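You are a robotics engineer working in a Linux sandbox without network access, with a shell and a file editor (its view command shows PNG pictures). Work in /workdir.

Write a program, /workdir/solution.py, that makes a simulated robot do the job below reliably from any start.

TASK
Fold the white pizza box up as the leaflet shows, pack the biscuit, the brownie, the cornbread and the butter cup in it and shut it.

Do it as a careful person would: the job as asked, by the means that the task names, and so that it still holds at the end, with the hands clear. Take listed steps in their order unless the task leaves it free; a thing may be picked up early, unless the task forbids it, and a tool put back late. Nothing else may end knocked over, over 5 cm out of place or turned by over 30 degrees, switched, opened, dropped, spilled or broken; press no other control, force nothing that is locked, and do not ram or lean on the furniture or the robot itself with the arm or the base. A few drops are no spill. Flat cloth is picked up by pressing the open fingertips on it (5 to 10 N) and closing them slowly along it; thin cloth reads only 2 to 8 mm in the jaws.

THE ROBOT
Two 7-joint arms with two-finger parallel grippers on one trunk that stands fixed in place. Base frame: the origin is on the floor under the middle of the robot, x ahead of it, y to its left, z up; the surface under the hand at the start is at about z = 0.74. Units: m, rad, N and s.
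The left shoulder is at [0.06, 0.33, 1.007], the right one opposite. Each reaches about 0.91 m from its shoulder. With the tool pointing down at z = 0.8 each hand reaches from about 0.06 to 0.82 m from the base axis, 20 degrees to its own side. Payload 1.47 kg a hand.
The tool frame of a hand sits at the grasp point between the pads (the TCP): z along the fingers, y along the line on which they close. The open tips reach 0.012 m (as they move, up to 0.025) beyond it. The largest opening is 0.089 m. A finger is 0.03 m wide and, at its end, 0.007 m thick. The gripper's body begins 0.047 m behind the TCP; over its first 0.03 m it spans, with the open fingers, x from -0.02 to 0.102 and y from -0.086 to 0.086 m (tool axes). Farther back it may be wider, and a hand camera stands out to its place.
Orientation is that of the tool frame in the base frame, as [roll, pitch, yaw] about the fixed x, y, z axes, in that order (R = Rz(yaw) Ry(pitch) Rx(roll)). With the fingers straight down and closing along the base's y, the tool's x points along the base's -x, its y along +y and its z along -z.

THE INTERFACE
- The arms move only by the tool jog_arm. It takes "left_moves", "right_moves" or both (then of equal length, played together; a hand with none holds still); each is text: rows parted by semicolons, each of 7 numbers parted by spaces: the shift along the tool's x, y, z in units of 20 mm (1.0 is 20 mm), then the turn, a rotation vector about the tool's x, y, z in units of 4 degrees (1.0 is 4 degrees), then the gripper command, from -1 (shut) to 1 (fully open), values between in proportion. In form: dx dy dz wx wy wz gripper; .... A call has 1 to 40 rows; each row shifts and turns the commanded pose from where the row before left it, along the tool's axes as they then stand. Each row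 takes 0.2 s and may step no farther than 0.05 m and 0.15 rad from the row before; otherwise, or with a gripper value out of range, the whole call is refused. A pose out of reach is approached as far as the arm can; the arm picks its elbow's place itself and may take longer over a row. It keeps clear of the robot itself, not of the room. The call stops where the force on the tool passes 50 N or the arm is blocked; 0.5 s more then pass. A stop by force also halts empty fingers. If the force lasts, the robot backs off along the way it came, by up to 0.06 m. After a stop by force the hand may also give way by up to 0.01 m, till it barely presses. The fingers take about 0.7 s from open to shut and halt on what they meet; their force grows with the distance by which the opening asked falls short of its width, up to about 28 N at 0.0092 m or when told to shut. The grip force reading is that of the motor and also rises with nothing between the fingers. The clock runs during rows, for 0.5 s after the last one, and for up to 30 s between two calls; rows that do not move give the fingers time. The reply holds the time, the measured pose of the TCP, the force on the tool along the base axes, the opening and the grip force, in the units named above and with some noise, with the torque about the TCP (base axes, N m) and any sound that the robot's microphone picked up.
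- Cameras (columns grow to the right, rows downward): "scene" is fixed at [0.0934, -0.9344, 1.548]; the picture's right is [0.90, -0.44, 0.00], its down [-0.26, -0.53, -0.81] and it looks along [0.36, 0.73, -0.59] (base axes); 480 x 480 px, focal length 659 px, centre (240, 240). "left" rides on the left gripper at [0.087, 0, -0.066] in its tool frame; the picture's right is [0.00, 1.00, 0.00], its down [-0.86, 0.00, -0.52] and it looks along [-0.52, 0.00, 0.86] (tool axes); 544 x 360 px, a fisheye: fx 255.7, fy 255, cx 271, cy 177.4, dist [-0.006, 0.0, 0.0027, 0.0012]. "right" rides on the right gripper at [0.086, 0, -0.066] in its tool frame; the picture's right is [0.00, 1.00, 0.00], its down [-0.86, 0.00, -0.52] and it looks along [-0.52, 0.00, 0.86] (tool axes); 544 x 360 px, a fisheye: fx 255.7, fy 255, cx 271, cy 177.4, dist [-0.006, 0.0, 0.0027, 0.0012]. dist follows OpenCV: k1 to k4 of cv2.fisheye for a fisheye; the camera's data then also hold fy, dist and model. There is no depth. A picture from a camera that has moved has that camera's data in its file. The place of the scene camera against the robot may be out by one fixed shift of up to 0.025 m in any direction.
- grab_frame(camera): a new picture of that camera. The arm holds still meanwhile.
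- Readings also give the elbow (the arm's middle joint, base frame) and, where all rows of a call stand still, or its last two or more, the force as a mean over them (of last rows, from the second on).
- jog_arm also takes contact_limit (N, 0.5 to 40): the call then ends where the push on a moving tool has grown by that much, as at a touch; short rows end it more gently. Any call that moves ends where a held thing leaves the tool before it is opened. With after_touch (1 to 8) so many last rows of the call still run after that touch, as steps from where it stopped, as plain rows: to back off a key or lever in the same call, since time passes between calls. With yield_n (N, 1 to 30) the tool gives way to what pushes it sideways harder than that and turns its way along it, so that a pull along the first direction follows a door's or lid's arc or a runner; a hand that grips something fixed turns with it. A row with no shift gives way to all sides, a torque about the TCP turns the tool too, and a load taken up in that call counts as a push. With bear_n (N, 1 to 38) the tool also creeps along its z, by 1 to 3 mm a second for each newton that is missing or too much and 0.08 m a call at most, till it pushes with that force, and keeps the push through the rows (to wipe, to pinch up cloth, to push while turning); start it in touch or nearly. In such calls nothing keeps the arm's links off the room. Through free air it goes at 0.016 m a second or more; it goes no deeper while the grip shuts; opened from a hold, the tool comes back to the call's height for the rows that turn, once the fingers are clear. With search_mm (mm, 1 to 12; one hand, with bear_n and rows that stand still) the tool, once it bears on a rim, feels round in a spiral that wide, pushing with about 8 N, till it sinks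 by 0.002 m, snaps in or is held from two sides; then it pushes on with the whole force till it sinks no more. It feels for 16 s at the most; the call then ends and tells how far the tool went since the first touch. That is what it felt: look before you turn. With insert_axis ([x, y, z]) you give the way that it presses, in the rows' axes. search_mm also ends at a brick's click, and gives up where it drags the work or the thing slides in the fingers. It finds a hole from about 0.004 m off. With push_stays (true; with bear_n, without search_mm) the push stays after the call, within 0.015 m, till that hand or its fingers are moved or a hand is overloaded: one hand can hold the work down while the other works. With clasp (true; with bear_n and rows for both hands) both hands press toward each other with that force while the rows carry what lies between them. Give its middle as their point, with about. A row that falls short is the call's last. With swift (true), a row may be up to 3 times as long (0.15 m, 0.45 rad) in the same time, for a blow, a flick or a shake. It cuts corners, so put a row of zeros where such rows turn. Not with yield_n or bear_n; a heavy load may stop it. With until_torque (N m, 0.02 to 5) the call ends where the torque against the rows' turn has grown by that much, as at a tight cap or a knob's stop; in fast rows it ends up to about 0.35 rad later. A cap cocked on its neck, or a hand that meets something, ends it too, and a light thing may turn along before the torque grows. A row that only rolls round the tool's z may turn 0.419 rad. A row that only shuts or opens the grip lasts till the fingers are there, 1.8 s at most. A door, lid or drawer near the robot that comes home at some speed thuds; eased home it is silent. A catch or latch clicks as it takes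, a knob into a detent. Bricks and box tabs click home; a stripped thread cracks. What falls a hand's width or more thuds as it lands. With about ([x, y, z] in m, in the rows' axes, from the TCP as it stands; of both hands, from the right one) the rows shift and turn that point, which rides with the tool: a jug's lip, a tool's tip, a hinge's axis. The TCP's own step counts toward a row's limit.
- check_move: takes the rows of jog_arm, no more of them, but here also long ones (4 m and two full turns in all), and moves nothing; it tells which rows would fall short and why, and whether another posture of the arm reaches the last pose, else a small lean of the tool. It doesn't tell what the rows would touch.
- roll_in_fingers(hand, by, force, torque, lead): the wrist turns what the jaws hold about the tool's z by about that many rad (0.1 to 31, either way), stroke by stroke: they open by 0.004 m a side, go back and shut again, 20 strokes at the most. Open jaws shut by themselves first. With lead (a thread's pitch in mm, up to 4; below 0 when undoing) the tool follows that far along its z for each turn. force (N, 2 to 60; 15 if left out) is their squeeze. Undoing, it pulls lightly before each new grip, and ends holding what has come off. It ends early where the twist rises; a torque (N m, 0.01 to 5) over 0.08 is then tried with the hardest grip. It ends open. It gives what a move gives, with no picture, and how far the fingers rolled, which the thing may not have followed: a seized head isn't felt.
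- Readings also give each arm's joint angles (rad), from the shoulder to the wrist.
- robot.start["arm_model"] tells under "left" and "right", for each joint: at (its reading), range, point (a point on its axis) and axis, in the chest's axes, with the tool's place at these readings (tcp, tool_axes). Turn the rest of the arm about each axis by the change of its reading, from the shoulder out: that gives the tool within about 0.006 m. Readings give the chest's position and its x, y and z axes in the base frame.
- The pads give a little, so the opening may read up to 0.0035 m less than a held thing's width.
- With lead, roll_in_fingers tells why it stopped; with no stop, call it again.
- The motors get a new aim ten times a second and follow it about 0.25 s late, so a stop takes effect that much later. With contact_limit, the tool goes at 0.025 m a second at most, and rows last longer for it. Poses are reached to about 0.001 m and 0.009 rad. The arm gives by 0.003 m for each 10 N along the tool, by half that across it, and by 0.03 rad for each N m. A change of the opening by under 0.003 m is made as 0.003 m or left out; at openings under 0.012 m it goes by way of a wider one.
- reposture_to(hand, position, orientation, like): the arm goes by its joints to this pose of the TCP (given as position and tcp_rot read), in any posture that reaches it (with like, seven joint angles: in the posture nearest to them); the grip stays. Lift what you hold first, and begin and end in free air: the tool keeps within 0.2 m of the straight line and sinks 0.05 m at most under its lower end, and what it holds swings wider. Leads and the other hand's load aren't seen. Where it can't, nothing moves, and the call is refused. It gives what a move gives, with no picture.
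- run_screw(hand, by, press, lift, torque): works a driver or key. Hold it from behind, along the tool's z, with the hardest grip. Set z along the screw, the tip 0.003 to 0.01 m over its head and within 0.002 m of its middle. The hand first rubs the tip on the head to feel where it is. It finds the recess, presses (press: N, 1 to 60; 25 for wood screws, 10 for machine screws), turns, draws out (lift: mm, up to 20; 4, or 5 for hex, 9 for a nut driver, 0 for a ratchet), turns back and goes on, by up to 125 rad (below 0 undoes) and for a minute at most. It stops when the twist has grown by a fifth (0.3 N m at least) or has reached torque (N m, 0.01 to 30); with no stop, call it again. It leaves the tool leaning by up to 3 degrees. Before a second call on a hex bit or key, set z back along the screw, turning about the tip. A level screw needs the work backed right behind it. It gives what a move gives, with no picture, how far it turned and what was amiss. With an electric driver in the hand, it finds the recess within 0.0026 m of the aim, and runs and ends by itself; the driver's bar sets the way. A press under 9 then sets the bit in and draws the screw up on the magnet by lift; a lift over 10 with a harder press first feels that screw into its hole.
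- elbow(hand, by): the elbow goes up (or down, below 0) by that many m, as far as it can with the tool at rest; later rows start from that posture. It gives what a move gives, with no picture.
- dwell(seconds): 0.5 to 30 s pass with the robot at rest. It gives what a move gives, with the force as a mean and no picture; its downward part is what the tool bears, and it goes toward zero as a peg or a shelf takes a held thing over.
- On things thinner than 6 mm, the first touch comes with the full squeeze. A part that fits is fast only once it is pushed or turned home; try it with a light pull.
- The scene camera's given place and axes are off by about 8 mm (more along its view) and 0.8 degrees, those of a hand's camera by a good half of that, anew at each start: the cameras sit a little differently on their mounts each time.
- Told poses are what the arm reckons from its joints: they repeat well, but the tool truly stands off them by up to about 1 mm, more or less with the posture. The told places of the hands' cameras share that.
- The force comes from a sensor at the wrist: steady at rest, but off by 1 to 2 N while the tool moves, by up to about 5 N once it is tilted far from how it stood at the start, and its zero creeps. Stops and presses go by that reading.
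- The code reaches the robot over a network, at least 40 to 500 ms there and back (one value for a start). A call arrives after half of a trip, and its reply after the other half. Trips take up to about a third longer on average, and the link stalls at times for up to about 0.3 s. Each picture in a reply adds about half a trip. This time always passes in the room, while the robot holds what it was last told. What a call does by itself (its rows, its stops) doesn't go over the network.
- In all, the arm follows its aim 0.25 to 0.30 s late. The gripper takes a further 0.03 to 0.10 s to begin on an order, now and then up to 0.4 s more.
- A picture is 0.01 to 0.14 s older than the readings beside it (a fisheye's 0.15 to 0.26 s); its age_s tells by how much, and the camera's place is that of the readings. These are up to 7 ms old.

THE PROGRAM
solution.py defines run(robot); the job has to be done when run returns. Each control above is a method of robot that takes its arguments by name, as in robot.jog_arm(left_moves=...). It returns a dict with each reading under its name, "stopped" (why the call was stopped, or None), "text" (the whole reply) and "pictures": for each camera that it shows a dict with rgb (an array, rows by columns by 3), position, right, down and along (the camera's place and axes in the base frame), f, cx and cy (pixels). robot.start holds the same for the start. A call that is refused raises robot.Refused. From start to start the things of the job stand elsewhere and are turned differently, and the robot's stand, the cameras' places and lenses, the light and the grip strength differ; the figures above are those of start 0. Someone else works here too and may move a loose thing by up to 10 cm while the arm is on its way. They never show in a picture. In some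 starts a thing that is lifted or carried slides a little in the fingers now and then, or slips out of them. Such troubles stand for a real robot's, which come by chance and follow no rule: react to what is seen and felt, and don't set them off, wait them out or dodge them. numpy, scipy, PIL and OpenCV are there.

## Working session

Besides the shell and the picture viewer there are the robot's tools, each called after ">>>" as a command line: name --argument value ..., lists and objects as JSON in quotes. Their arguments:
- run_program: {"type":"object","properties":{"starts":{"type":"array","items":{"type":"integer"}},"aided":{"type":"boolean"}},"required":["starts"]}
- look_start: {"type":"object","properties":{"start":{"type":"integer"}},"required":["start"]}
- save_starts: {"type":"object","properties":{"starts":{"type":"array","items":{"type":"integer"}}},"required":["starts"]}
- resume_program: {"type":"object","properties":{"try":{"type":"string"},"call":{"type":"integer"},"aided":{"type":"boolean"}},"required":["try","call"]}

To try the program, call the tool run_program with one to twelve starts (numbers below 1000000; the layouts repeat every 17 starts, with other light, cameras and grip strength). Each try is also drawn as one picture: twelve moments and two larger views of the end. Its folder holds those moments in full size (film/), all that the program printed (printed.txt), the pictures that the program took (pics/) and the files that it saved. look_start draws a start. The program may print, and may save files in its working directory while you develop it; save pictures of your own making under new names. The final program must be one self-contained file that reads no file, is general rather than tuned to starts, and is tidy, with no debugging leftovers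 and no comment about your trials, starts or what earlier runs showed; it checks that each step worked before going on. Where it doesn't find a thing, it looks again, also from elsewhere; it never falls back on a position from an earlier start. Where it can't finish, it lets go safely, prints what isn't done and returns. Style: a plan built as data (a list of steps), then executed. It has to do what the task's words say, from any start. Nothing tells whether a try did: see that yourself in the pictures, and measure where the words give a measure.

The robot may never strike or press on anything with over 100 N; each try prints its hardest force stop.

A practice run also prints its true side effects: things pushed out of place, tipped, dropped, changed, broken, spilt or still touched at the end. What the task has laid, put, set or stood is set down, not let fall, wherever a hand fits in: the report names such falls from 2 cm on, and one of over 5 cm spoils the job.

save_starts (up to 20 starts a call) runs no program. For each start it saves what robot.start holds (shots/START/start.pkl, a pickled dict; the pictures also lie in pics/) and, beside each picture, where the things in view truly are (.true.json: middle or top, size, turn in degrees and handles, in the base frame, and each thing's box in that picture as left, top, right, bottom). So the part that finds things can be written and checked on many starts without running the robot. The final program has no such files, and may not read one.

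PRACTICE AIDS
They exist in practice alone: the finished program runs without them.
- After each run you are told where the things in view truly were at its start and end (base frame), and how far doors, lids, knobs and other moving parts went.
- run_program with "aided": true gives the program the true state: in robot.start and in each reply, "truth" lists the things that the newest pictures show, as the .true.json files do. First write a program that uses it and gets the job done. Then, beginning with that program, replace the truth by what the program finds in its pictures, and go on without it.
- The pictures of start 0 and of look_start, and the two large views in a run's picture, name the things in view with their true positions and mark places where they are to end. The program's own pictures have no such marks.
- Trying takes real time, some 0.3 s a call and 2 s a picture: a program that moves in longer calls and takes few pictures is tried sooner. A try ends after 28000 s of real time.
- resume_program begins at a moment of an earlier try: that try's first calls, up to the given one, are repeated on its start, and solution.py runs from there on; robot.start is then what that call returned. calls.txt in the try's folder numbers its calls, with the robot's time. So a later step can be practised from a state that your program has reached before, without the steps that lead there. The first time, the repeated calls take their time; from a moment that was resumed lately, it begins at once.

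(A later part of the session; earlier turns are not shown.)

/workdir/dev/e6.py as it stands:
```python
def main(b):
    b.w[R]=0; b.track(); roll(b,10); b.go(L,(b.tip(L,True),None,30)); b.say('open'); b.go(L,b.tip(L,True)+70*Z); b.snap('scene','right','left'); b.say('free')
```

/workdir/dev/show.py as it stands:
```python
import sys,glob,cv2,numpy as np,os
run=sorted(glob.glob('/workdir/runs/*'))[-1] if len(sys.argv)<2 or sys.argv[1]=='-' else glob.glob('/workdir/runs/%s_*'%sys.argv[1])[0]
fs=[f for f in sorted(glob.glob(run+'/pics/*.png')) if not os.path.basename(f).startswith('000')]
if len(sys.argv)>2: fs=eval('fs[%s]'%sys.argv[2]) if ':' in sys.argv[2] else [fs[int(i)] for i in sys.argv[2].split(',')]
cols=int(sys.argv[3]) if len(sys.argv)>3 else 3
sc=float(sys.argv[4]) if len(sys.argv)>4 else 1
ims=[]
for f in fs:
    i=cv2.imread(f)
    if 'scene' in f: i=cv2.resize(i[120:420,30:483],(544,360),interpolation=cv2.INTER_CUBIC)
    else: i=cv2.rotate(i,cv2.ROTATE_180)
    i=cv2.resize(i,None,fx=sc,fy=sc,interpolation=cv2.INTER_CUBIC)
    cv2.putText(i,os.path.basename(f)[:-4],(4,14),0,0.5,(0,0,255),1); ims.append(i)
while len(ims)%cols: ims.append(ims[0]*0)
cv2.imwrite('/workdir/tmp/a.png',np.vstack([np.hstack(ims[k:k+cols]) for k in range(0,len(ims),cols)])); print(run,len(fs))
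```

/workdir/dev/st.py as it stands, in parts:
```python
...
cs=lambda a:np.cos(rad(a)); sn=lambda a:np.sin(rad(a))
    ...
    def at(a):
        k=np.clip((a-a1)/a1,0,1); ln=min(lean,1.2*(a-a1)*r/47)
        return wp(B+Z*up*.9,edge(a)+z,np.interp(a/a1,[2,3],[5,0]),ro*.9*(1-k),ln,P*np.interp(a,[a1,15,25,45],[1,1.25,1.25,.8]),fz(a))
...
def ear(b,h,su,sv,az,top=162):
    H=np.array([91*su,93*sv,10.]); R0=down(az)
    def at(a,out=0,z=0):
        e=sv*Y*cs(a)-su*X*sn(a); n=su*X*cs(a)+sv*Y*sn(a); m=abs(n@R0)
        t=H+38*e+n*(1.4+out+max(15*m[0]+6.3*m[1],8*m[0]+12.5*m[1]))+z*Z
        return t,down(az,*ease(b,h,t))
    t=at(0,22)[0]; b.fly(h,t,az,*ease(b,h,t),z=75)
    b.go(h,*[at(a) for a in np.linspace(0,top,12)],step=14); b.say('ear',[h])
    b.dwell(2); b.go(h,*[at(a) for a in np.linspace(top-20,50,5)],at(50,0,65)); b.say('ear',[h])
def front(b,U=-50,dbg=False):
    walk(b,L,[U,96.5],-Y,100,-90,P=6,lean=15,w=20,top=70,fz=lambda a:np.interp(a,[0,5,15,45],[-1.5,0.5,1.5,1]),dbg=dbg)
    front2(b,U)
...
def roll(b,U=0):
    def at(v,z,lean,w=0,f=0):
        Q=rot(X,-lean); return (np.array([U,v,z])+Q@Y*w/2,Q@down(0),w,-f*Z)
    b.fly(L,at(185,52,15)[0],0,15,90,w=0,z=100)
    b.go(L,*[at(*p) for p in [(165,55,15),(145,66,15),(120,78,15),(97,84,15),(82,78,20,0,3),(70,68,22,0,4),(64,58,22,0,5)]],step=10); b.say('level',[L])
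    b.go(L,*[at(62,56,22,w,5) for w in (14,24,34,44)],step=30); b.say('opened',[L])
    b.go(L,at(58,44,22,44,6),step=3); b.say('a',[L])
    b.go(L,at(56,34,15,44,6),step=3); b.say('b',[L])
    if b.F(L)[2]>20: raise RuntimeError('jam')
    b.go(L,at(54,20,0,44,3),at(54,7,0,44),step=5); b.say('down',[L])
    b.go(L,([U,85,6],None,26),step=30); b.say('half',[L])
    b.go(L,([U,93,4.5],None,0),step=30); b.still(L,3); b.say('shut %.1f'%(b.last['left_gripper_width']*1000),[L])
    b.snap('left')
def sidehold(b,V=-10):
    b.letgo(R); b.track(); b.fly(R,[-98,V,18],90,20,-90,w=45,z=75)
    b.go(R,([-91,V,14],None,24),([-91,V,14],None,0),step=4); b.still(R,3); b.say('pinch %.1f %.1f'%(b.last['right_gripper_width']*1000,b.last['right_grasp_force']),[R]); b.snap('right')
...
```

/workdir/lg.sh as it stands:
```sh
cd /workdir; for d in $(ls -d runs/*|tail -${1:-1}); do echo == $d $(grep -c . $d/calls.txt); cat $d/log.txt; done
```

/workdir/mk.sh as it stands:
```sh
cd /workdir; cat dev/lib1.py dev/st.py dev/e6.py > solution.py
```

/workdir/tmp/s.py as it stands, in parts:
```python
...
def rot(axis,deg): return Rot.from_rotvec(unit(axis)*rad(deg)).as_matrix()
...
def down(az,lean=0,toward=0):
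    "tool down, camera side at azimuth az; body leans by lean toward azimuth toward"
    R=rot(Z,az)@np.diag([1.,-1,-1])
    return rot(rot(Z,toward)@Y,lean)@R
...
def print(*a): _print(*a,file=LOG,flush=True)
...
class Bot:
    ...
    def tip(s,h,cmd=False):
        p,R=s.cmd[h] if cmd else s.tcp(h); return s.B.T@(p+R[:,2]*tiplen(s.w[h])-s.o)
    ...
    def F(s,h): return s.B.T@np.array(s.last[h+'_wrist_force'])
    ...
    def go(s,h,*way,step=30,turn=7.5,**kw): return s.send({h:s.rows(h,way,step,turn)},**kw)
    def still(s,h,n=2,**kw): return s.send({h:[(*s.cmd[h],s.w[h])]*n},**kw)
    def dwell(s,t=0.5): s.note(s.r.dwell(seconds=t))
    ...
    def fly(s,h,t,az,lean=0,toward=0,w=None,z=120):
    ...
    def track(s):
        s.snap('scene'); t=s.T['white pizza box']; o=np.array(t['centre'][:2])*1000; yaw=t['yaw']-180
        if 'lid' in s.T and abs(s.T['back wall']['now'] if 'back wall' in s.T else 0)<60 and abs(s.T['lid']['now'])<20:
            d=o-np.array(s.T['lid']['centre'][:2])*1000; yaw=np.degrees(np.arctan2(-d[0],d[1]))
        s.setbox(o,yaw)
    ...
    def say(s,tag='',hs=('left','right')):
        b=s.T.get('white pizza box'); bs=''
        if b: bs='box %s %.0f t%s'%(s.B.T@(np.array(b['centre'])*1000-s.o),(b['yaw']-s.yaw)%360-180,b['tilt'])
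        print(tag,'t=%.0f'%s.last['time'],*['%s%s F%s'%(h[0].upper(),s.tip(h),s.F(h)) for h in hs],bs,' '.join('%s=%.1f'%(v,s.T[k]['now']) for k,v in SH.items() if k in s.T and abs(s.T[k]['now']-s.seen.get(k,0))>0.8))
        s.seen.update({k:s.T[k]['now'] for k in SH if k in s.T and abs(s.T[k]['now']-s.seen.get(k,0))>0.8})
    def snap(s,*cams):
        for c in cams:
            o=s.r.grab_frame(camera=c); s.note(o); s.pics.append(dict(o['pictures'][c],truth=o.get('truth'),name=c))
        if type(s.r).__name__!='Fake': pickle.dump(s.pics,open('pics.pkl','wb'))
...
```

>>> resume_program --try "031_start0" --call 95 --aided true

```text
start 0: the program ran to its end; ended at 251 s after 19 calls; force stops 0; side effects: pie box right side is still touched; picture: runs/033_start0/film.png
truly, at the start (base frame, m): white pizza box middle [0.528, -0.017, 0.741], turned 177.0 degrees; biscuit middle [0.417, 0.245, 0.752], turned -11.0 degrees; white pizza box inside top [0.528, -0.019, 0.743], turned 177.0 degrees; brownie middle [0.585, 0.233, 0.751], turned 6.0 degrees; cornbread middle [0.771, 0.185, 0.752], turned 85.0 degrees; butter cup middle [0.681, 0.189, 0.75], turned 15.0 degrees; white pizza box right back ear middle [0.407, -0.132, 0.741], turned to 0.0 degrees (shut 90.0, open 0.0); white pizza box back wall middle [0.522, -0.138, 0.741], turned to -0.0 degrees (shut 90.0, open 0.0); white pizza box right side middle [0.413, -0.012, 0.741], turned to 0.0 degrees (shut 90.0, open 0.0); white pizza box right lid wing middle [0.411, -0.252, 0.741], turned to 0.0 degrees (shut 90.0, open 0.0); white pizza box lid middle [0.517, -0.253, 0.741], turned to 0.0 degrees (shut 90.0, open 0.0); white pizza box left back ear middle [0.638, -0.143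, 0.741], turned to 0.0 degrees (shut 90.0, open 0.0); white pizza box left side middle [0.644, -0.023, 0.741], turned to 0.0 degrees (shut 90.0, open 0.0); white pizza box right front ear middle [0.419, 0.11, 0.741], turned to -0.0 degrees (shut 90.0, open 0.0); white pizza box left lid wing middle [0.622, -0.262, 0.741], turned to 0.0 degrees (shut 90.0, open 0.0); white pizza box front wall middle [0.534, 0.103, 0.741], turned to -0.0 degrees (shut 90.0, open 0.0)
truly, at the end (base frame, m): white pizza box middle [0.528, -0.014, 0.743], turned 178.0 degrees; biscuit middle [0.417, 0.245, 0.752], turned -11.0 degrees; white pizza box inside top [0.528, -0.016, 0.744], turned 178.0 degrees; brownie middle [0.585, 0.233, 0.751], turned 6.0 degrees; cornbread middle [0.771, 0.185, 0.752], turned 85.0 degrees; butter cup middle [0.681, 0.189, 0.75], turned 15.0 degrees; white pizza box right side middle [0.436, -0.011, 0.767], turned to 89.5 degrees (shut 90.0, open 0.0); white pizza box inner wall middle [0.531, 0.095, 0.803], turned to 24.6 degrees (shut 90.0, open 0.0); white pizza box wall top middle [0.532, 0.112, 0.782], turned to 55.6 degrees (shut 90.0, open 0.0); white pizza box right back ear middle [0.46, -0.105, 0.768], turned to 91.1 degrees (shut 90.0, open 0.0); white pizza box front wall middle [0.531, 0.097, 0.76], turned to 51.4 degrees (shut 90.0, open 0.0); white pizza box left front ear middle [0.599, 0.083, 0.77], turned to 78.9 degrees (shut 90.0, open 0.0); white pizza box right front ear middle [0.468, 0.083, 0.766], turned to 87.0 degrees (shut 90.0, open 0.0); white pizza box back wall middle [0.524, -0.135, 0.744], turned to -1.0 degrees (shut 90.0, open 0.0); white pizza box left side middle [0.624, -0.017, 0.767], turned to 79.2 degrees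 (shut 90.0, open 0.0); white pizza box left back ear middle [0.594, -0.11, 0.773], turned to 88.8 degrees (shut 90.0, open 0.0)
truly, parts that move: white pizza box right back ear turns from 90 (shut) to 0 (open) degrees: 0 at the start, 0 to 91.1 on the way, 91.1 at the end; white pizza box back wall turns from 90 (shut) to 0 (open) degrees: -0 at the start, -1.9 to -0 on the way, -1 at the end; white pizza box right side turns from 90 (shut) to 0 (open) degrees: 0 at the start, 0 to 89.9 on the way, 89.5 at the end; white pizza box right lid wing turns from 90 (shut) to 0 (open) degrees: 0 at the start, 0 to 0 on the way, 0 at the end; white pizza box lid turns from 90 (shut) to 0 (open) degrees: 0 at the start, 0 to 0 on the way, 0 at the end; white pizza box left back ear turns from 90 (shut) to 0 (open) degrees: 0 at the start, 0 to 88.9 on the way, 88.8 at the end; white pizza box left side turns from 90 (shut) to 0 (open) degrees: 0 at the start, 0 to 91.6 on the way, 79.2 at the end; white pizza box right front ear turns from 90 (shut) to 0 (open) degrees: -0 at the start, -0 to 90.7 on the way, 87 at the end
```

```bash
sh /workdir/lg.sh; cd /workdir; python3 dev/show.py - -4: 2 1
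```

```text
== runs/033_start0 114
level t=232 L[ 9.6 65.9 60. ] F[-0.3  4.   6.1] box [ 1.1 -4.   2. ] -1 t0 rs=89.9 ls=80.4 rfe=90.3 lfe=107.8 rbe=91.1 lbe=88.9 fw=90.6 wt=61.6 iw=12.3
opened t=234 L[ 8.8 79.2 51.4] F[-0.9 -1.4  7.6] box [ 1. -1.  2.] -1 t0 ls=83.0 lfe=104.1 fw=87.4 wt=70.8 iw=11.1
a t=236 L[ 9.1 78.3 38.9] F[-1.8  1.9  7.7] box [ 1.1 -2.   2. ] -1 t0 ls=91.3 lfe=106.8 fw=90.6 wt=88.1
b t=238 L[ 9.3 75.1 38.3] F[-4.8  2.2 18.5] box [ 1.1 -2.   1. ] -1 t0 lfe=105.9 iw=13.7
down t=240 L[10.3 68.9 15.3] F[-2.2 -3.9 12. ] box [0.9 2.  2. ] 0 t0 ls=90.4 rfe=89.4 lfe=89.5 fw=86.8 iw=47.0
   !! ['stopped in row 1 (left hand): the held thing left the tool; the commanded pose is now the measured one']
half t=243 L[10.6 75.7 15.1] F[-4.1 -9.7 15. ] box [1.8 6.1 3. ] 0 t1 fw=88.1 wt=96.1 iw=45.1 bw=-1.0
shut 29.1 t=245 L[10.8 79.6 15.8] F[ -5.3 -14.7  17.3] box [2.7 9.1 4. ] 1 t1 
open t=248 L[ 9.1 85.   7.3] F[ -3.5 -12.8   6. ] R[-90.   -0.   17.3] F[ 4.5 12.8 -0.8] box [ 1.5 14.1  4. ] 2 t2 wt=94.3 iw=49.2 bw=-1.9
   !! ['stopped in row 3 (left hand): the held thing left the tool; the commanded pose is now the measured one']
free t=250 L[10.1 93.1 74.3] F[ 0.1 -0.1 -0.3] R[-90.5  -7.1  15.6] F[-0.1 -0.  -0.3] box [1.9 4.1 3. ] 0 t1 ls=79.2 rfe=87.0 lfe=78.9 fw=51.4 wt=55.6 iw=24.6 bw=-1.0
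/workdir/runs/033_start0 4
```

View /workdir/tmp/a.png

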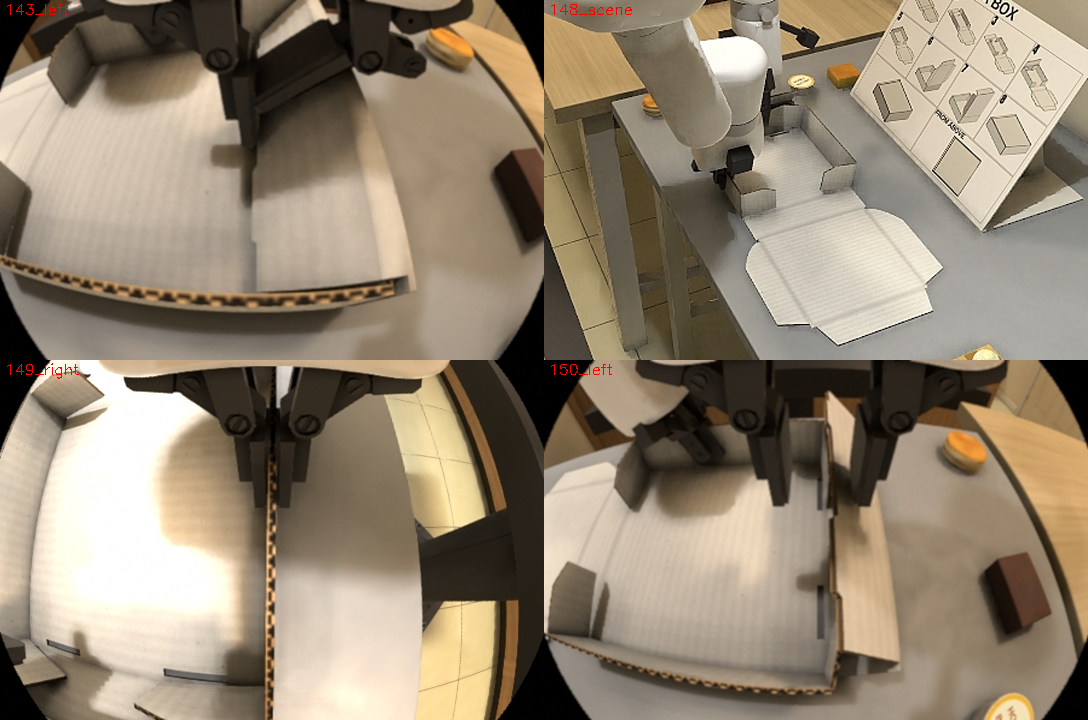

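```bash
cd /workdir && python3 - <<'E'
s=open('dev/st.py').read()
i=s.index("    b.go(L,*[at(62,56,22,w,5)"); j=s.index("    b.go(L,([U,85,6]")
s=s[:i]+"""    b.go(L,at(64,50,15,0,5),step=4); b.dwell(3); b.say('level2',[L])
    b.go(L,at(66,62,20),at(73,72,20),step=6); b.say('back',[L])
    b.go(L,*[at(73,72,20,w) for w in (14,24,34,44)],step=30); b.say('opened',[L])
    b.go(L,at(67,66,25,44,2),at(62,56,25,44,3),step=3); b.say('a0',[L])
    b.go(L,at(59,44,22,44,5),step=3); b.say('a',[L])
    b.go(L,at(56,34,18,44,5),step=3); b.say('b',[L])
    if b.F(L)[2]>12: raise RuntimeError('jam')
    b.go(L,at(54,24,8,44,3),at(53,16,0,44,3),at(53,7,0,44),step=5); b.say('down',[L]); b.snap('left')
"""+s[j:]
open('dev/st.py','w').write(s)
E
sh mk.sh
```

```text
(no output)
```

>>> resume_program --try "031_start0" --call 95 --aided true

```text
start 0: the program ran to its end; ended at 247 s after 14 calls; force stops 0; side effects: pie box inner is still touched; pie box right side is still touched; picture: runs/034_start0/film.png
truly, at the start (base frame, m): white pizza box middle [0.528, -0.017, 0.741], turned 177.0 degrees; biscuit middle [0.417, 0.245, 0.752], turned -11.0 degrees; white pizza box inside top [0.528, -0.019, 0.743], turned 177.0 degrees; brownie middle [0.585, 0.233, 0.751], turned 6.0 degrees; cornbread middle [0.771, 0.185, 0.752], turned 85.0 degrees; butter cup middle [0.681, 0.189, 0.75], turned 15.0 degrees; white pizza box right back ear middle [0.407, -0.132, 0.741], turned to 0.0 degrees (shut 90.0, open 0.0); white pizza box back wall middle [0.522, -0.138, 0.741], turned to -0.0 degrees (shut 90.0, open 0.0); white pizza box right side middle [0.413, -0.012, 0.741], turned to 0.0 degrees (shut 90.0, open 0.0); white pizza box right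 lid wing middle [0.411, -0.252, 0.741], turned to 0.0 degrees (shut 90.0, open 0.0); white pizza box lid middle [0.517, -0.253, 0.741], turned to 0.0 degrees (shut 90.0, open 0.0); white pizza box left back ear middle [0.638, -0.143, 0.741], turned to 0.0 degrees (shut 90.0, open 0.0); white pizza box left side middle [0.644, -0.023, 0.741], turned to 0.0 degrees (shut 90.0, open 0.0); white pizza box right front ear middle [0.419, 0.11, 0.741], turned to -0.0 degrees (shut 90.0, open 0.0); white pizza box left lid wing middle [0.622, -0.262, 0.741], turned to 0.0 degrees (shut 90.0, open 0.0); white pizza box front wall middle [0.534, 0.103, 0.741], turned to -0.0 degrees (shut 90.0, open 0.0)
truly, at the end (base frame, m): white pizza box middle [0.526, -0.019, 0.741], turned 178.0 degrees; biscuit middle [0.417, 0.245, 0.752], turned -11.0 degrees; white pizza box inside top [0.526, -0.02, 0.743], turned 178.0 degrees; brownie middle [0.585, 0.233, 0.751], turned 6.0 degrees; cornbread middle [0.771, 0.185, 0.752], turned 85.0 degrees; butter cup middle [0.681, 0.189, 0.75], turned 15.0 degrees; white pizza box wall top middle [0.53, 0.075, 0.79], turned to 89.4 degrees (shut 90.0, open 0.0); white pizza box right side middle [0.435, -0.016, 0.766], turned to 89.9 degrees (shut 90.0, open 0.0); white pizza box inner wall middle [0.529, 0.049, 0.782], turned to 19.8 degrees (shut 90.0, open 0.0); white pizza box front wall middle [0.53, 0.078, 0.766], turned to 89.3 degrees (shut 90.0, open 0.0); white pizza box left front ear middle [0.591, 0.067, 0.765], turned to 100.3 degrees (shut 90.0, open 0.0); white pizza box right front ear middle [0.467, 0.077, 0.766], turned to 89.6 degrees (shut 90.0, open 0.0); white pizza box right back ear middle [0.459, -0.109, 0.766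], turned to 91.1 degrees (shut 90.0, open 0.0); white pizza box left side middle [0.617, -0.022, 0.766], turned to 91.7 degrees (shut 90.0, open 0.0); white pizza box back wall middle [0.522, -0.139, 0.741], turned to -0.0 degrees (shut 90.0, open 0.0); white pizza box left back ear middle [0.587, -0.115, 0.765], turned to 88.9 degrees (shut 90.0, open 0.0)
truly, parts that move: white pizza box right back ear turns from 90 (shut) to 0 (open) degrees: 0 at the start, 0 to 91.1 on the way, 91.1 at the end; white pizza box back wall turns from 90 (shut) to 0 (open) degrees: -0 at the start, -0 to -0 on the way, -0 at the end; white pizza box right side turns from 90 (shut) to 0 (open) degrees: 0 at the start, 0 to 90 on the way, 89.9 at the end; white pizza box right lid wing turns from 90 (shut) to 0 (open) degrees: 0 at the start, 0 to 0 on the way, 0 at the end; white pizza box lid turns from 90 (shut) to 0 (open) degrees: 0 at the start, 0 to 0 on the way, 0 at the end; white pizza box left back ear turns from 90 (shut) to 0 (open) degrees: 0 at the start, 0 to 88.9 on the way, 88.9 at the end; white pizza box left side turns from 90 (shut) to 0 (open) degrees: 0 at the start, 0 to 91.7 on the way, 91.7 at the end; white pizza box right front ear turns from 90 (shut) to 0 (open) degrees: -0 at the start, -0 to 90.3 on the way, 89.6 at the end
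```

```bash
sh /workdir/lg.sh; cd /workdir; python3 dev/show.py - -5: 3 .9
```

```text
== runs/034_start0 109
level t=232 L[ 9.6 65.9 60. ] F[-0.3  4.   6.1] box [ 1.1 -4.   2. ] -1 t0 rs=89.9 ls=80.4 rfe=90.3 lfe=107.8 rbe=91.1 lbe=88.9 fw=90.6 wt=61.6 iw=12.3
level2 t=237 L[ 9.4 64.  52. ] F[0.6 1.7 6. ] box [ 1.1 -3.   1. ] -1 t0 ls=88.0 wt=81.2 iw=9.7
back t=239 L[ 9.3 73.5 72.1] F[0.2 0.5 0.1] box [ 1. -1.  2.] 0 t0 ls=81.7 rfe=89.2 lfe=88.3 fw=83.4 wt=57.9 iw=3.9
opened t=241 L[ 9.8 94.4 65.2] F[0.  0.  0.9] box [ 1. -1.  2.] 0 t0 ls=80.4 lfe=87.1 fw=78.8 wt=63.4
a0 t=243 L[ 8.9 82.5 47.3] F[ 1.2 -0.5  2.9] box [ 0. -1.  1.] 0 t0 ls=85.1 lfe=98.6 fw=84.6 wt=78.1 iw=9.0
a t=244 L[ 8.3 78.9 35.8] F[ 1.6 -0.6  3.3] box [ 0. -1.  2.] 0 t0 ls=91.2 lfe=101.9 fw=89.1 wt=91.2 iw=9.9
b t=246 L[ 8.6 75.8 33. ] F[-3.6  1.2 14.5] box [ 0. -1.  2.] 0 t0 lfe=101.1 iw=16.1
EXC RuntimeError('jam') [('run', 156), ('main', 253), ('roll', 230)]
/workdir/runs/034_start0 4
```

```bash
cd /workdir && sed -i 's/if b.F(L)\[2\]>12: raise/if b.F(L)[2]>18: raise/; s/np.linspace(top-20,50,5)\],at(50,0,65)/np.linspace(top-20,40,5)],at(40,0,65)/' dev/st.py && cat > dev/e6.py <<'E'
def main(b):
    b.track()
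    ear(b,L,1,1,60,115); ear(b,L,-1,1,60,115); b.track()
    front(b); sidehold(b); b.track(); roll(b,10); b.go(L,(b.tip(L,True),None,30)); b.say('open'); b.go(L,b.tip(L,True)+70*Z); b.snap('scene','right','left'); b.say('free')
E
sh mk.sh; grep " 1\(49\|50\)\.. s" runs/031_start0/calls.txt
```

```text
69 149.5 s jog_arm
70 149.6 s grab_frame
```

>>> resume_program --try "031_start0" --call 69 --aided true

```text
start 0: the program ran to its end; ended at 258 s after 49 calls; force stops 0; side effects: pie box right side is still touched; picture: runs/035_start0/film.png
truly, at the start (base frame, m): white pizza box middle [0.528, -0.017, 0.741], turned 177.0 degrees; biscuit middle [0.417, 0.245, 0.752], turned -11.0 degrees; white pizza box inside top [0.528, -0.019, 0.743], turned 177.0 degrees; brownie middle [0.585, 0.233, 0.751], turned 6.0 degrees; cornbread middle [0.771, 0.185, 0.752], turned 85.0 degrees; butter cup middle [0.681, 0.189, 0.75], turned 15.0 degrees; white pizza box right back ear middle [0.407, -0.132, 0.741], turned to 0.0 degrees (shut 90.0, open 0.0); white pizza box back wall middle [0.522, -0.138, 0.741], turned to -0.0 degrees (shut 90.0, open 0.0); white pizza box right side middle [0.413, -0.012, 0.741], turned to 0.0 degrees (shut 90.0, open 0.0); white pizza box right lid wing middle [0.411, -0.252, 0.741], turned to 0.0 degrees (shut 90.0, open 0.0); white pizza box lid middle [0.517, -0.253, 0.741], turned to 0.0 degrees (shut 90.0, open 0.0); white pizza box left back ear middle [0.638, -0.143, 0.741], turned to 0.0 degrees (shut 90.0, open 0.0); white pizza box left side middle [0.644, -0.023, 0.741], turned to 0.0 degrees (shut 90.0, open 0.0); white pizza box right front ear middle [0.419, 0.11, 0.741], turned to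 -0.0 degrees (shut 90.0, open 0.0); white pizza box left lid wing middle [0.622, -0.262, 0.741], turned to 0.0 degrees (shut 90.0, open 0.0); white pizza box front wall middle [0.534, 0.103, 0.741], turned to -0.0 degrees (shut 90.0, open 0.0)
truly, at the end (base frame, m): white pizza box middle [0.526, -0.018, 0.742], turned 178.0 degrees; biscuit middle [0.417, 0.245, 0.752], turned -11.0 degrees; white pizza box inside top [0.526, -0.02, 0.743], turned 178.0 degrees; brownie middle [0.585, 0.233, 0.751], turned 6.0 degrees; cornbread middle [0.771, 0.185, 0.752], turned 85.0 degrees; butter cup middle [0.681, 0.189, 0.75], turned 15.0 degrees; white pizza box right side middle [0.435, -0.015, 0.766], turned to 90.0 degrees (shut 90.0, open 0.0); white pizza box wall top middle [0.53, 0.075, 0.79], turned to 77.8 degrees (shut 90.0, open 0.0); white pizza box inner wall middle [0.529, 0.071, 0.767], turned to 101.1 degrees (shut 90.0, open 0.0); white pizza box front wall middle [0.53, 0.078, 0.766], turned to 89.5 degrees (shut 90.0, open 0.0); white pizza box right back ear middle [0.458, -0.109, 0.765], turned to 91.1 degrees (shut 90.0, open 0.0); white pizza box left front ear middle [0.592, 0.073, 0.766], turned to 89.6 degrees (shut 90.0, open 0.0); white pizza box right front ear middle [0.467, 0.077, 0.766], turned to 89.6 degrees (shut 90.0, open 0.0); white pizza box back wall middle [0.522, -0.139, 0.742], turned to -0.0 degrees (shut 90.0, open 0.0); white pizza box left side middle [0.618, -0.022, 0.766], turned to 88.6 degrees (shut 90.0, open 0.0); white pizza box left back ear middle [0.588, -0.114, 0.766], turned to 88.8 degrees (shut 90.0, open 0.0)
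truly, parts that move: white pizza box right back ear turns from 90 (shut) to 0 (open) degrees: 0 at the start, 0 to 91.2 on the way, 91.1 at the end; white pizza box back wall turns from 90 (shut) to 0 (open) degrees: -0 at the start, -0 to 0.2 on the way, -0 at the end; white pizza box right side turns from 90 (shut) to 0 (open) degrees: 0 at the start, 0 to 90.2 on the way, 90 at the end; white pizza box right lid wing turns from 90 (shut) to 0 (open) degrees: 0 at the start, 0 to 0 on the way, 0 at the end; white pizza box lid turns from 90 (shut) to 0 (open) degrees: 0 at the start, 0 to 0 on the way, -0 at the end; white pizza box left back ear turns from 90 (shut) to 0 (open) degrees: 0 at the start, 0 to 89 on the way, 88.8 at the end; white pizza box left side turns from 90 (shut) to 0 (open) degrees: 0 at the start, 0 to 91.2 on the way, 88.6 at the end; white pizza box right front ear turns from 90 (shut) to 0 (open) degrees: -0 at the start, -1.3 to 114.7 on the way, 89.6 at the end
```

```bash
sh /workdir/lg.sh; cd /workdir; python3 dev/show.py - -5: 3 .9
```

```text
== runs/035_start0 118
ear t=158 L[49.6 91.9 10.8] F[-0.2  0.7  0.2] box [0. 0. 1.] 0 t0 rs=76.1 ls=82.7 rfe=-1.3 lfe=113.3 rbe=91.2 lbe=89.0
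ear t=163 L[ 80.3 134.1  75.7] F[-0.1  0.1 -0.4] box [0. 0. 1.] 0 t0 ls=72.3 lfe=62.4
ear t=173 L[-48.9  91.3  10.6] F[0.1 0.7 0.1] box [0. 0. 1.] 0 t0 rs=82.6 rfe=114.7
ear t=178 L[-78.1 131.5  75.8] F[ 0.   0.  -0.1] box [0. 0. 1.] 0 t0 rs=66.2 rfe=60.5
walk t=201 L[-50.2 141.2  85.6] F[0.4 2.1 0.2] box [-0.9 -2.   1. ] 0 t0 ls=69.4 rfe=76.5 lfe=77.9 fw=62.7 wt=9.5 iw=8.4
up t=208 L[-51.4 106.   81.9] F[ 0.6  1.9 -0.4] R[ -0.8 -28.1   3.5] F[ 0.8  0.3 30.9] box [-0.9 -2.   1. ] 0 t0 rfe=89.4 lfe=89.1 fw=88.4 wt=6.8 iw=6.1
off t=209 L[-50.7 180.   81.6] F[ 0.   0.  -0.4] R[ -0.8 -28.1   3.5] F[ 0.4 -0.3 31.4] box [-0.9 -2.   1. ] 0 t0 rfe=67.6 lfe=69.8 fw=47.9 wt=1.4 iw=1.4
letgo t=212 R[ -2.1 -26.4  14.6] F[ 0.   0.  -0.4] box [-1.9 -2.1  2. ] 0 t0 
pinch 2.8 24.9 t=222 R[-90.7 -10.7  15. ] F[-0.5 -0.3  3.1] box [1. 0. 2.] 0 t0 rs=90.0 rfe=86.7 lfe=66.4 fw=42.9
level t=232 L[ 9.6 66.5 58.8] F[-0.7  5.8  6.6] box [ 1.1 -2.   1. ] -1 t0 ls=80.8 rfe=90.2 lfe=109.3 fw=90.7 wt=63.5 iw=12.3
level2 t=237 L[ 9.4 64.1 50.5] F[0.5 2.9 5.7] box [ 1.1 -2.   1. ] -1 t0 ls=89.3 lfe=104.9 wt=84.5 iw=9.8
back t=239 L[ 9.  72.7 71. ] F[-0.   0.5 -0.1] box [0. 0. 2.] 0 t0 ls=82.2 rfe=89.2 lfe=88.3 fw=83.0 wt=61.2 iw=4.0
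opened t=241 L[ 9.4 93.2 63.8] F[0.  0.  1.1] box [-0.  1.  1.] 0 t0 fw=80.2 wt=64.9
a0 t=243 L[ 8.5 82.2 45.4] F[ 1.2 -0.2  2.6] box [-0.  1.  2.] 0 t0 ls=86.3 lfe=97.2 fw=85.5 wt=80.3 iw=9.0
a t=245 L[ 8.3 79.5 32.8] F[ 0.9 -0.2  2.7] box [-0.  1.  2.] 0 t0 ls=91.2 fw=89.8 wt=95.1
b t=246 L[ 7.7 77.1 25.2] F[0.6 0.2 4.5] box [-0.  1.  2.] 0 t0 ls=90.1 lfe=89.7 wt=98.1 iw=17.7
down t=248 L[ 9.4 75.9  7.5] F[-1.   1.7  4. ] box [-0.  1.  2.] 0 t0 iw=29.6
half t=250 L[ 9.4 85.3  4. ] F[ 1.4  0.5 -0.2] box [-0.  1.  2.] 0 t0 fw=88.7 wt=96.9 iw=59.3
shut 9.2 t=253 L[ 9.9 93.7  4.2] F[-1.6  0.9  4.5] box [0. 0. 2.] 0 t0 ls=88.4 fw=90.0 wt=72.3 iw=107.9
open t=254 L[ 9.  93.3  3.3] F[0.4 0.6 1.3] R[-92.  -10.2  13.7] F[-0.7 -0.3  0.7] box [-0.  1.  2.] 0 t0 wt=76.4 iw=102.5
free t=257 L[ 7.7 92.3 72.7] F[ 0.2 -0.2 -0.3] R[-91.7 -10.2  13.7] F[-0.3 -0.3  1.1] box [-0.  1.  2.] 0 t0 wt=77.8 iw=101.2
/workdir/runs/035_start0 5
```

View /workdir/tmp/a.png

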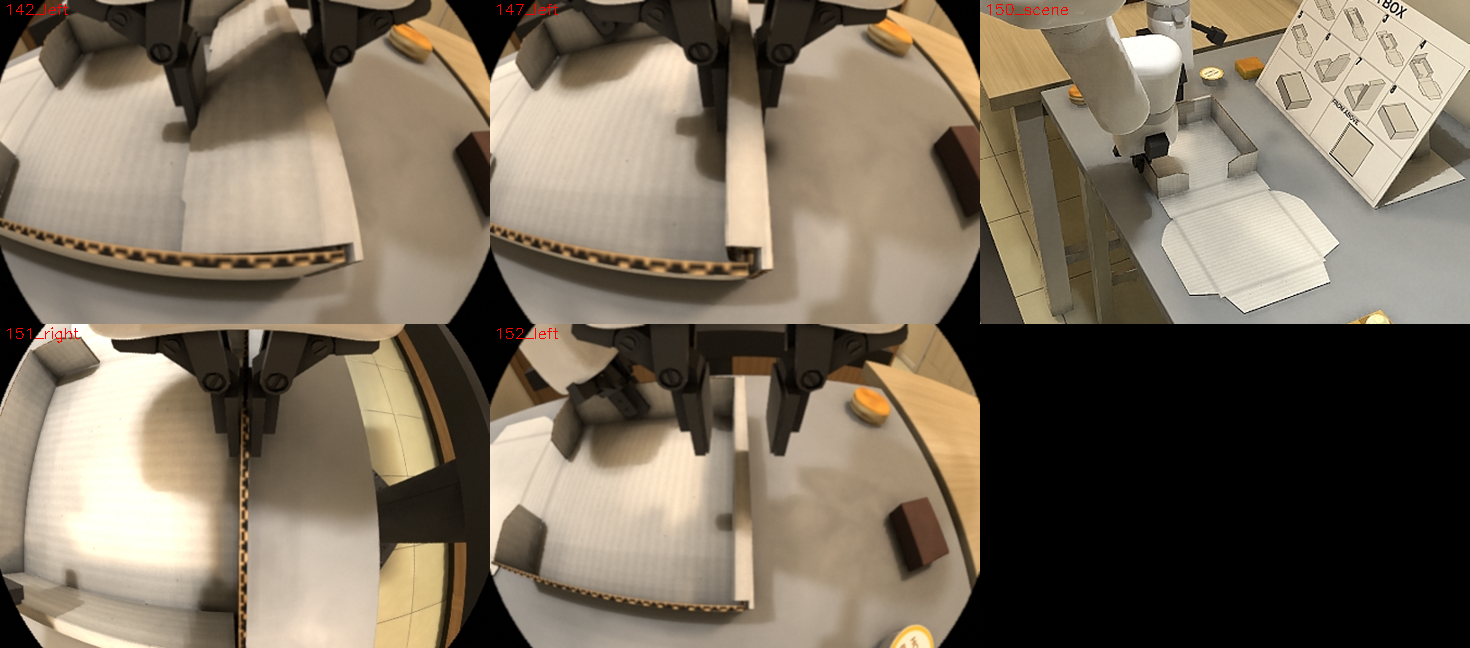

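```bash
cd /workdir && cat >> dev/st.py <<'E'
def seat(b,U=10):
    b.go(L,([U,91,66],down(0),0)); b.go(L,[U,91,45],step=4,contact_limit=4); b.say('touch',[L])
    t=b.tip(L); b.go(L,(t,None,None,-20*Z),step=2); b.say('seat',[L]); b.go(L,[U,92,70]); b.say('seated',[L])
def fronthold(b,U=0):
    b.fly(L,[U,93,18],0,w=34,z=70); b.go(L,([U,93,16],None,0)); b.still(L,2); b.say('fh %.1f'%(b.last['left_gripper_width']*1000),[L])
def tilt(b,a,U=0):
    Q=rot(X,-a); c=np.array([U,98,0.]); b.go(L,(c+Q@[0,-5,16],Q@down(0)),turn=2.5)
def lidup(b):
    tilt(b,8); b.snap('scene'); b.say('tilt',[L]); print([(k,b.B.T@(np.array(t['centre'])*1000-b.o)) for k,t in b.T.items() if 'lid' in k])
    b.fly(R,[0,-395,12],0,40,-90,w=0,z=100); b.go(R,[0,-352,12],step=10); b.snap('scene','right'); tilt(b,0); b.say('untilt')
    at=lambda a,r,ln=40:([0,-96.5-r*cs(a),r*sn(a)],down(0,ln,-90))
    for p in [(6,256),(12,257),(20,258),(30,258),(42,254),(55,245),(70,225),(85,200),(95,190)]:
        b.go(R,at(*p),step=12); b.say('lid %s'%(p,),[R])
    b.dwell(6); b.say('dw'); b.snap('scene','left'); b.go(R,at(75,215),at(55,240),at(40,260),at(38,300)); b.say('off'); b.snap('scene','left')
E
cat > dev/e6.py <<'E'
def main(b):
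    b.w[R]=0; b.track(); seat(b); b.go(R,(b.tip(R,True),None,30)); b.go(R,b.tip(R,True)+[0,-25,75]); b.fly(R,[-60,-250,120],0,w=0); b.track(); fronthold(b)
    b.go(L,[0,143,16],step=8); b.track(); b.say('moved'); lidup(b)
E
sh mk.sh
```

```text
(no output)
```

>>> resume_program --try "035_start0" --call 115 --aided true

```text
start 0: the program ran to its end; ended at 316 s after 38 calls; force stops 0; side effects: pie box front is still touched; pie box inner is still touched; picture: runs/036_start0/film.png
truly, at the start (base frame, m): white pizza box middle [0.528, -0.017, 0.741], turned 177.0 degrees; biscuit middle [0.417, 0.245, 0.752], turned -11.0 degrees; white pizza box inside top [0.528, -0.019, 0.743], turned 177.0 degrees; brownie middle [0.585, 0.233, 0.751], turned 6.0 degrees; cornbread middle [0.771, 0.185, 0.752], turned 85.0 degrees; butter cup middle [0.681, 0.189, 0.75], turned 15.0 degrees; white pizza box right back ear middle [0.407, -0.132, 0.741], turned to 0.0 degrees (shut 90.0, open 0.0); white pizza box back wall middle [0.522, -0.138, 0.741], turned to -0.0 degrees (shut 90.0, open 0.0); white pizza box right side middle [0.413, -0.012, 0.741], turned to 0.0 degrees (shut 90.0, open 0.0); white pizza box right lid wing middle [0.411, -0.252, 0.741], turned to 0.0 degrees (shut 90.0, open 0.0); white pizza box lid middle [0.517, -0.253, 0.741], turned to 0.0 degrees (shut 90.0, open 0.0); white pizza box left back ear middle [0.638, -0.143, 0.741], turned to 0.0 degrees (shut 90.0, open 0.0); white pizza box left side middle [0.644, -0.023, 0.741], turned to 0.0 degrees (shut 90.0, open 0.0); white pizza box right front ear middle [0.419, 0.11, 0.741], turned to -0.0 degrees (shut 90.0, open 0.0); white pizza box left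 lid wing middle [0.622, -0.262, 0.741], turned to 0.0 degrees (shut 90.0, open 0.0); white pizza box front wall middle [0.534, 0.103, 0.741], turned to -0.0 degrees (shut 90.0, open 0.0)
truly, at the end (base frame, m): white pizza box middle [0.529, 0.032, 0.742], turned 178.0 degrees; biscuit middle [0.417, 0.245, 0.752], turned -11.0 degrees; white pizza box inside top [0.529, 0.03, 0.743], turned 178.0 degrees; brownie middle [0.585, 0.233, 0.751], turned 6.0 degrees; cornbread middle [0.771, 0.185, 0.752], turned 85.0 degrees; butter cup middle [0.681, 0.189, 0.75], turned 15.0 degrees; white pizza box wall top middle [0.532, 0.125, 0.79], turned to 81.5 degrees (shut 90.0, open 0.0); white pizza box inner wall middle [0.532, 0.122, 0.767], turned to 99.0 degrees (shut 90.0, open 0.0); white pizza box front wall middle [0.532, 0.129, 0.766], turned to 89.8 degrees (shut 90.0, open 0.0); white pizza box left front ear middle [0.595, 0.123, 0.766], turned to 89.6 degrees (shut 90.0, open 0.0); white pizza box lid flap middle [0.519, -0.262, 0.893], turned to 1.4 degrees (shut 90.0, open 0.0); white pizza box right side middle [0.437, 0.035, 0.766], turned to 90.0 degrees (shut 90.0, open 0.0); white pizza box left side middle [0.621, 0.029, 0.766], turned to 88.9 degrees (shut 90.0, open 0.0); white pizza box lid middle [0.522, -0.178, 0.821], turned to 16.4 degrees (shut 90.0, open 0.0); white pizza box right back ear middle [0.461, -0.059, 0.765], turned to 91.0 degrees (shut 90.0, open 0.0); white pizza box left back ear middle [0.591, -0.064, 0.766], turned to 88.8 degrees (shut 90.0, open 0.0)
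truly, parts that move: white pizza box right back ear turns from 90 (shut) to 0 (open) degrees: 0 at the start, 0 to 91.2 on the way, 91 at the end; white pizza box back wall turns from 90 (shut) to 0 (open) degrees: -0 at the start, -0 to 0.2 on the way, -0 at the end; white pizza box right side turns from 90 (shut) to 0 (open) degrees: 0 at the start, 0 to 90.2 on the way, 90 at the end; white pizza box right lid wing turns from 90 (shut) to 0 (open) degrees: 0 at the start, 0 to 0.1 on the way, 0.1 at the end; white pizza box lid turns from 90 (shut) to 0 (open) degrees: 0 at the start, -1.2 to 43.9 on the way, 16.4 at the end; white pizza box left back ear turns from 90 (shut) to 0 (open) degrees: 0 at the start, 0 to 89 on the way, 88.8 at the end; white pizza box left side turns from 90 (shut) to 0 (open) degrees: 0 at the start, 0 to 91.2 on the way, 88.9 at the end; white pizza box right front ear turns from 90 (shut) to 0 (open) degrees: -0 at the start, -1.3 to 114.7 on the way, 89.6 at the end
```

```bash
sh /workdir/lg.sh; cd /workdir; python3 dev/show.py - -6: 3 .9
```

```text
== runs/036_start0 153
   !! ['heard: click, click']
touch t=260 L[11.1 91.2 52. ] F[0.2 0.  0.4] box [0. 0. 2.] 0 t0 rs=90.0 ls=88.7 rfe=89.6 lfe=89.6 rbe=91.1 lbe=88.8 fw=89.5 wt=80.7 iw=98.4
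seat t=262 L[ 8.8 92.2 51.5] F[ 3.6 -1.4 13. ] box [0. 0. 2.] 0 t0 
seated t=264 L[ 9.3 92.1 69.5] F[ 0.4 -0.3 -0.3] box [0. 0. 2.] 0 t0 
fh 9.5 t=278 L[-0.2 93.5 17.9] F[ 0.4 -0.3  1.9] box [0. 0. 2.] -0 t0 
moved t=280 L[-1.  93.1 17.8] F[-0.9 -0.9  2.5] R[ -58.7 -299.8  119.7] F[ 0.  -0.1  0. ] box [0. 0. 2.] 0 t0 
tilt t=282 L[ 0.1 95.6 18.2] F[-0.5 -0.5  1.7] box [ 1.  1. 13.] 0 t7 lid=-1.2
[('lid flap', array([   0.2, -345.2,   42. ])), ('right lid wing', array([-105. , -237.2,   35. ])), ('lid', array([   0.9, -234.1,   35. ]))]
untilt t=291 L[-0.2 93.9 17.6] F[ 0.2 -0.3  1.7] R[   0.1 -351.9   12.4] F[ 0.1 -0.3 -0.4] box [1. 0. 2.] 0 t0 lid=5.1
lid (6, 256) t=292 R[   0.7 -350.8   26.9] F[-0.3 -0.3 -0.5] box [1. 0. 2.] 0 t0 lid=6.4
lid (12, 257) t=293 R[  -0.  -348.1   53.6] F[-0.1 -0.5 -0.6] box [1. 0. 2.] 0 t1 lid=8.7 fl=0.9
lid (20, 258) t=295 R[   0.2 -339.    88.5] F[-0.5 -0.9 -0.4] box [1. 0. 3.] 0 t1 fw=90.4 lid=12.0
lid (30, 258) t=296 R[   0.1 -319.9  129.1] F[-0.1 -0.9 -0.6] box [1. 0. 4.] 0 t1 lid=14.1 fl=1.9
lid (42, 254) t=298 R[   0.3 -285.4  170.3] F[-0.2 -0.5 -0.7] box [1. 0. 4.] 0 t1 
lid (55, 245) t=300 R[   0.  -237.   201.2] F[-0.2 -0.5 -0.4] box [1. 0. 3.] 0 t1 
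lid (70, 225) t=302 R[   0.2 -174.   211.6] F[ 0.  -0.8  0.1] box [1. 0. 2.] 0 t0 lid=12.9
lid (85, 200) t=304 R[  -0.4 -114.5  199.2] F[-0.3 -0.7  0.1] box [1. 0. 2.] 0 t0 lid=42.6
lid (95, 190) t=305 R[  0.1 -80.8 190. ] F[ 0.1 -0.8  0. ] box [1. 0. 2.] 0 t0 lid=43.9
dw t=312 L[-0.  93.6 17.4] F[-0.   0.2  2.3] R[ -0.1 -80.5 189.9] F[-0.2 -0.8 -0.3] box [1. 0. 2.] 0 t0 
off t=315 L[-0.  93.3 17.5] F[-0.5  0.2  5.1] R[  -0.2 -333.8  186.1] F[-0.1  0.2  0. ] box [1. 0. 1.] 0 t0 lid=16.5
/workdir/runs/036_start0 6
```

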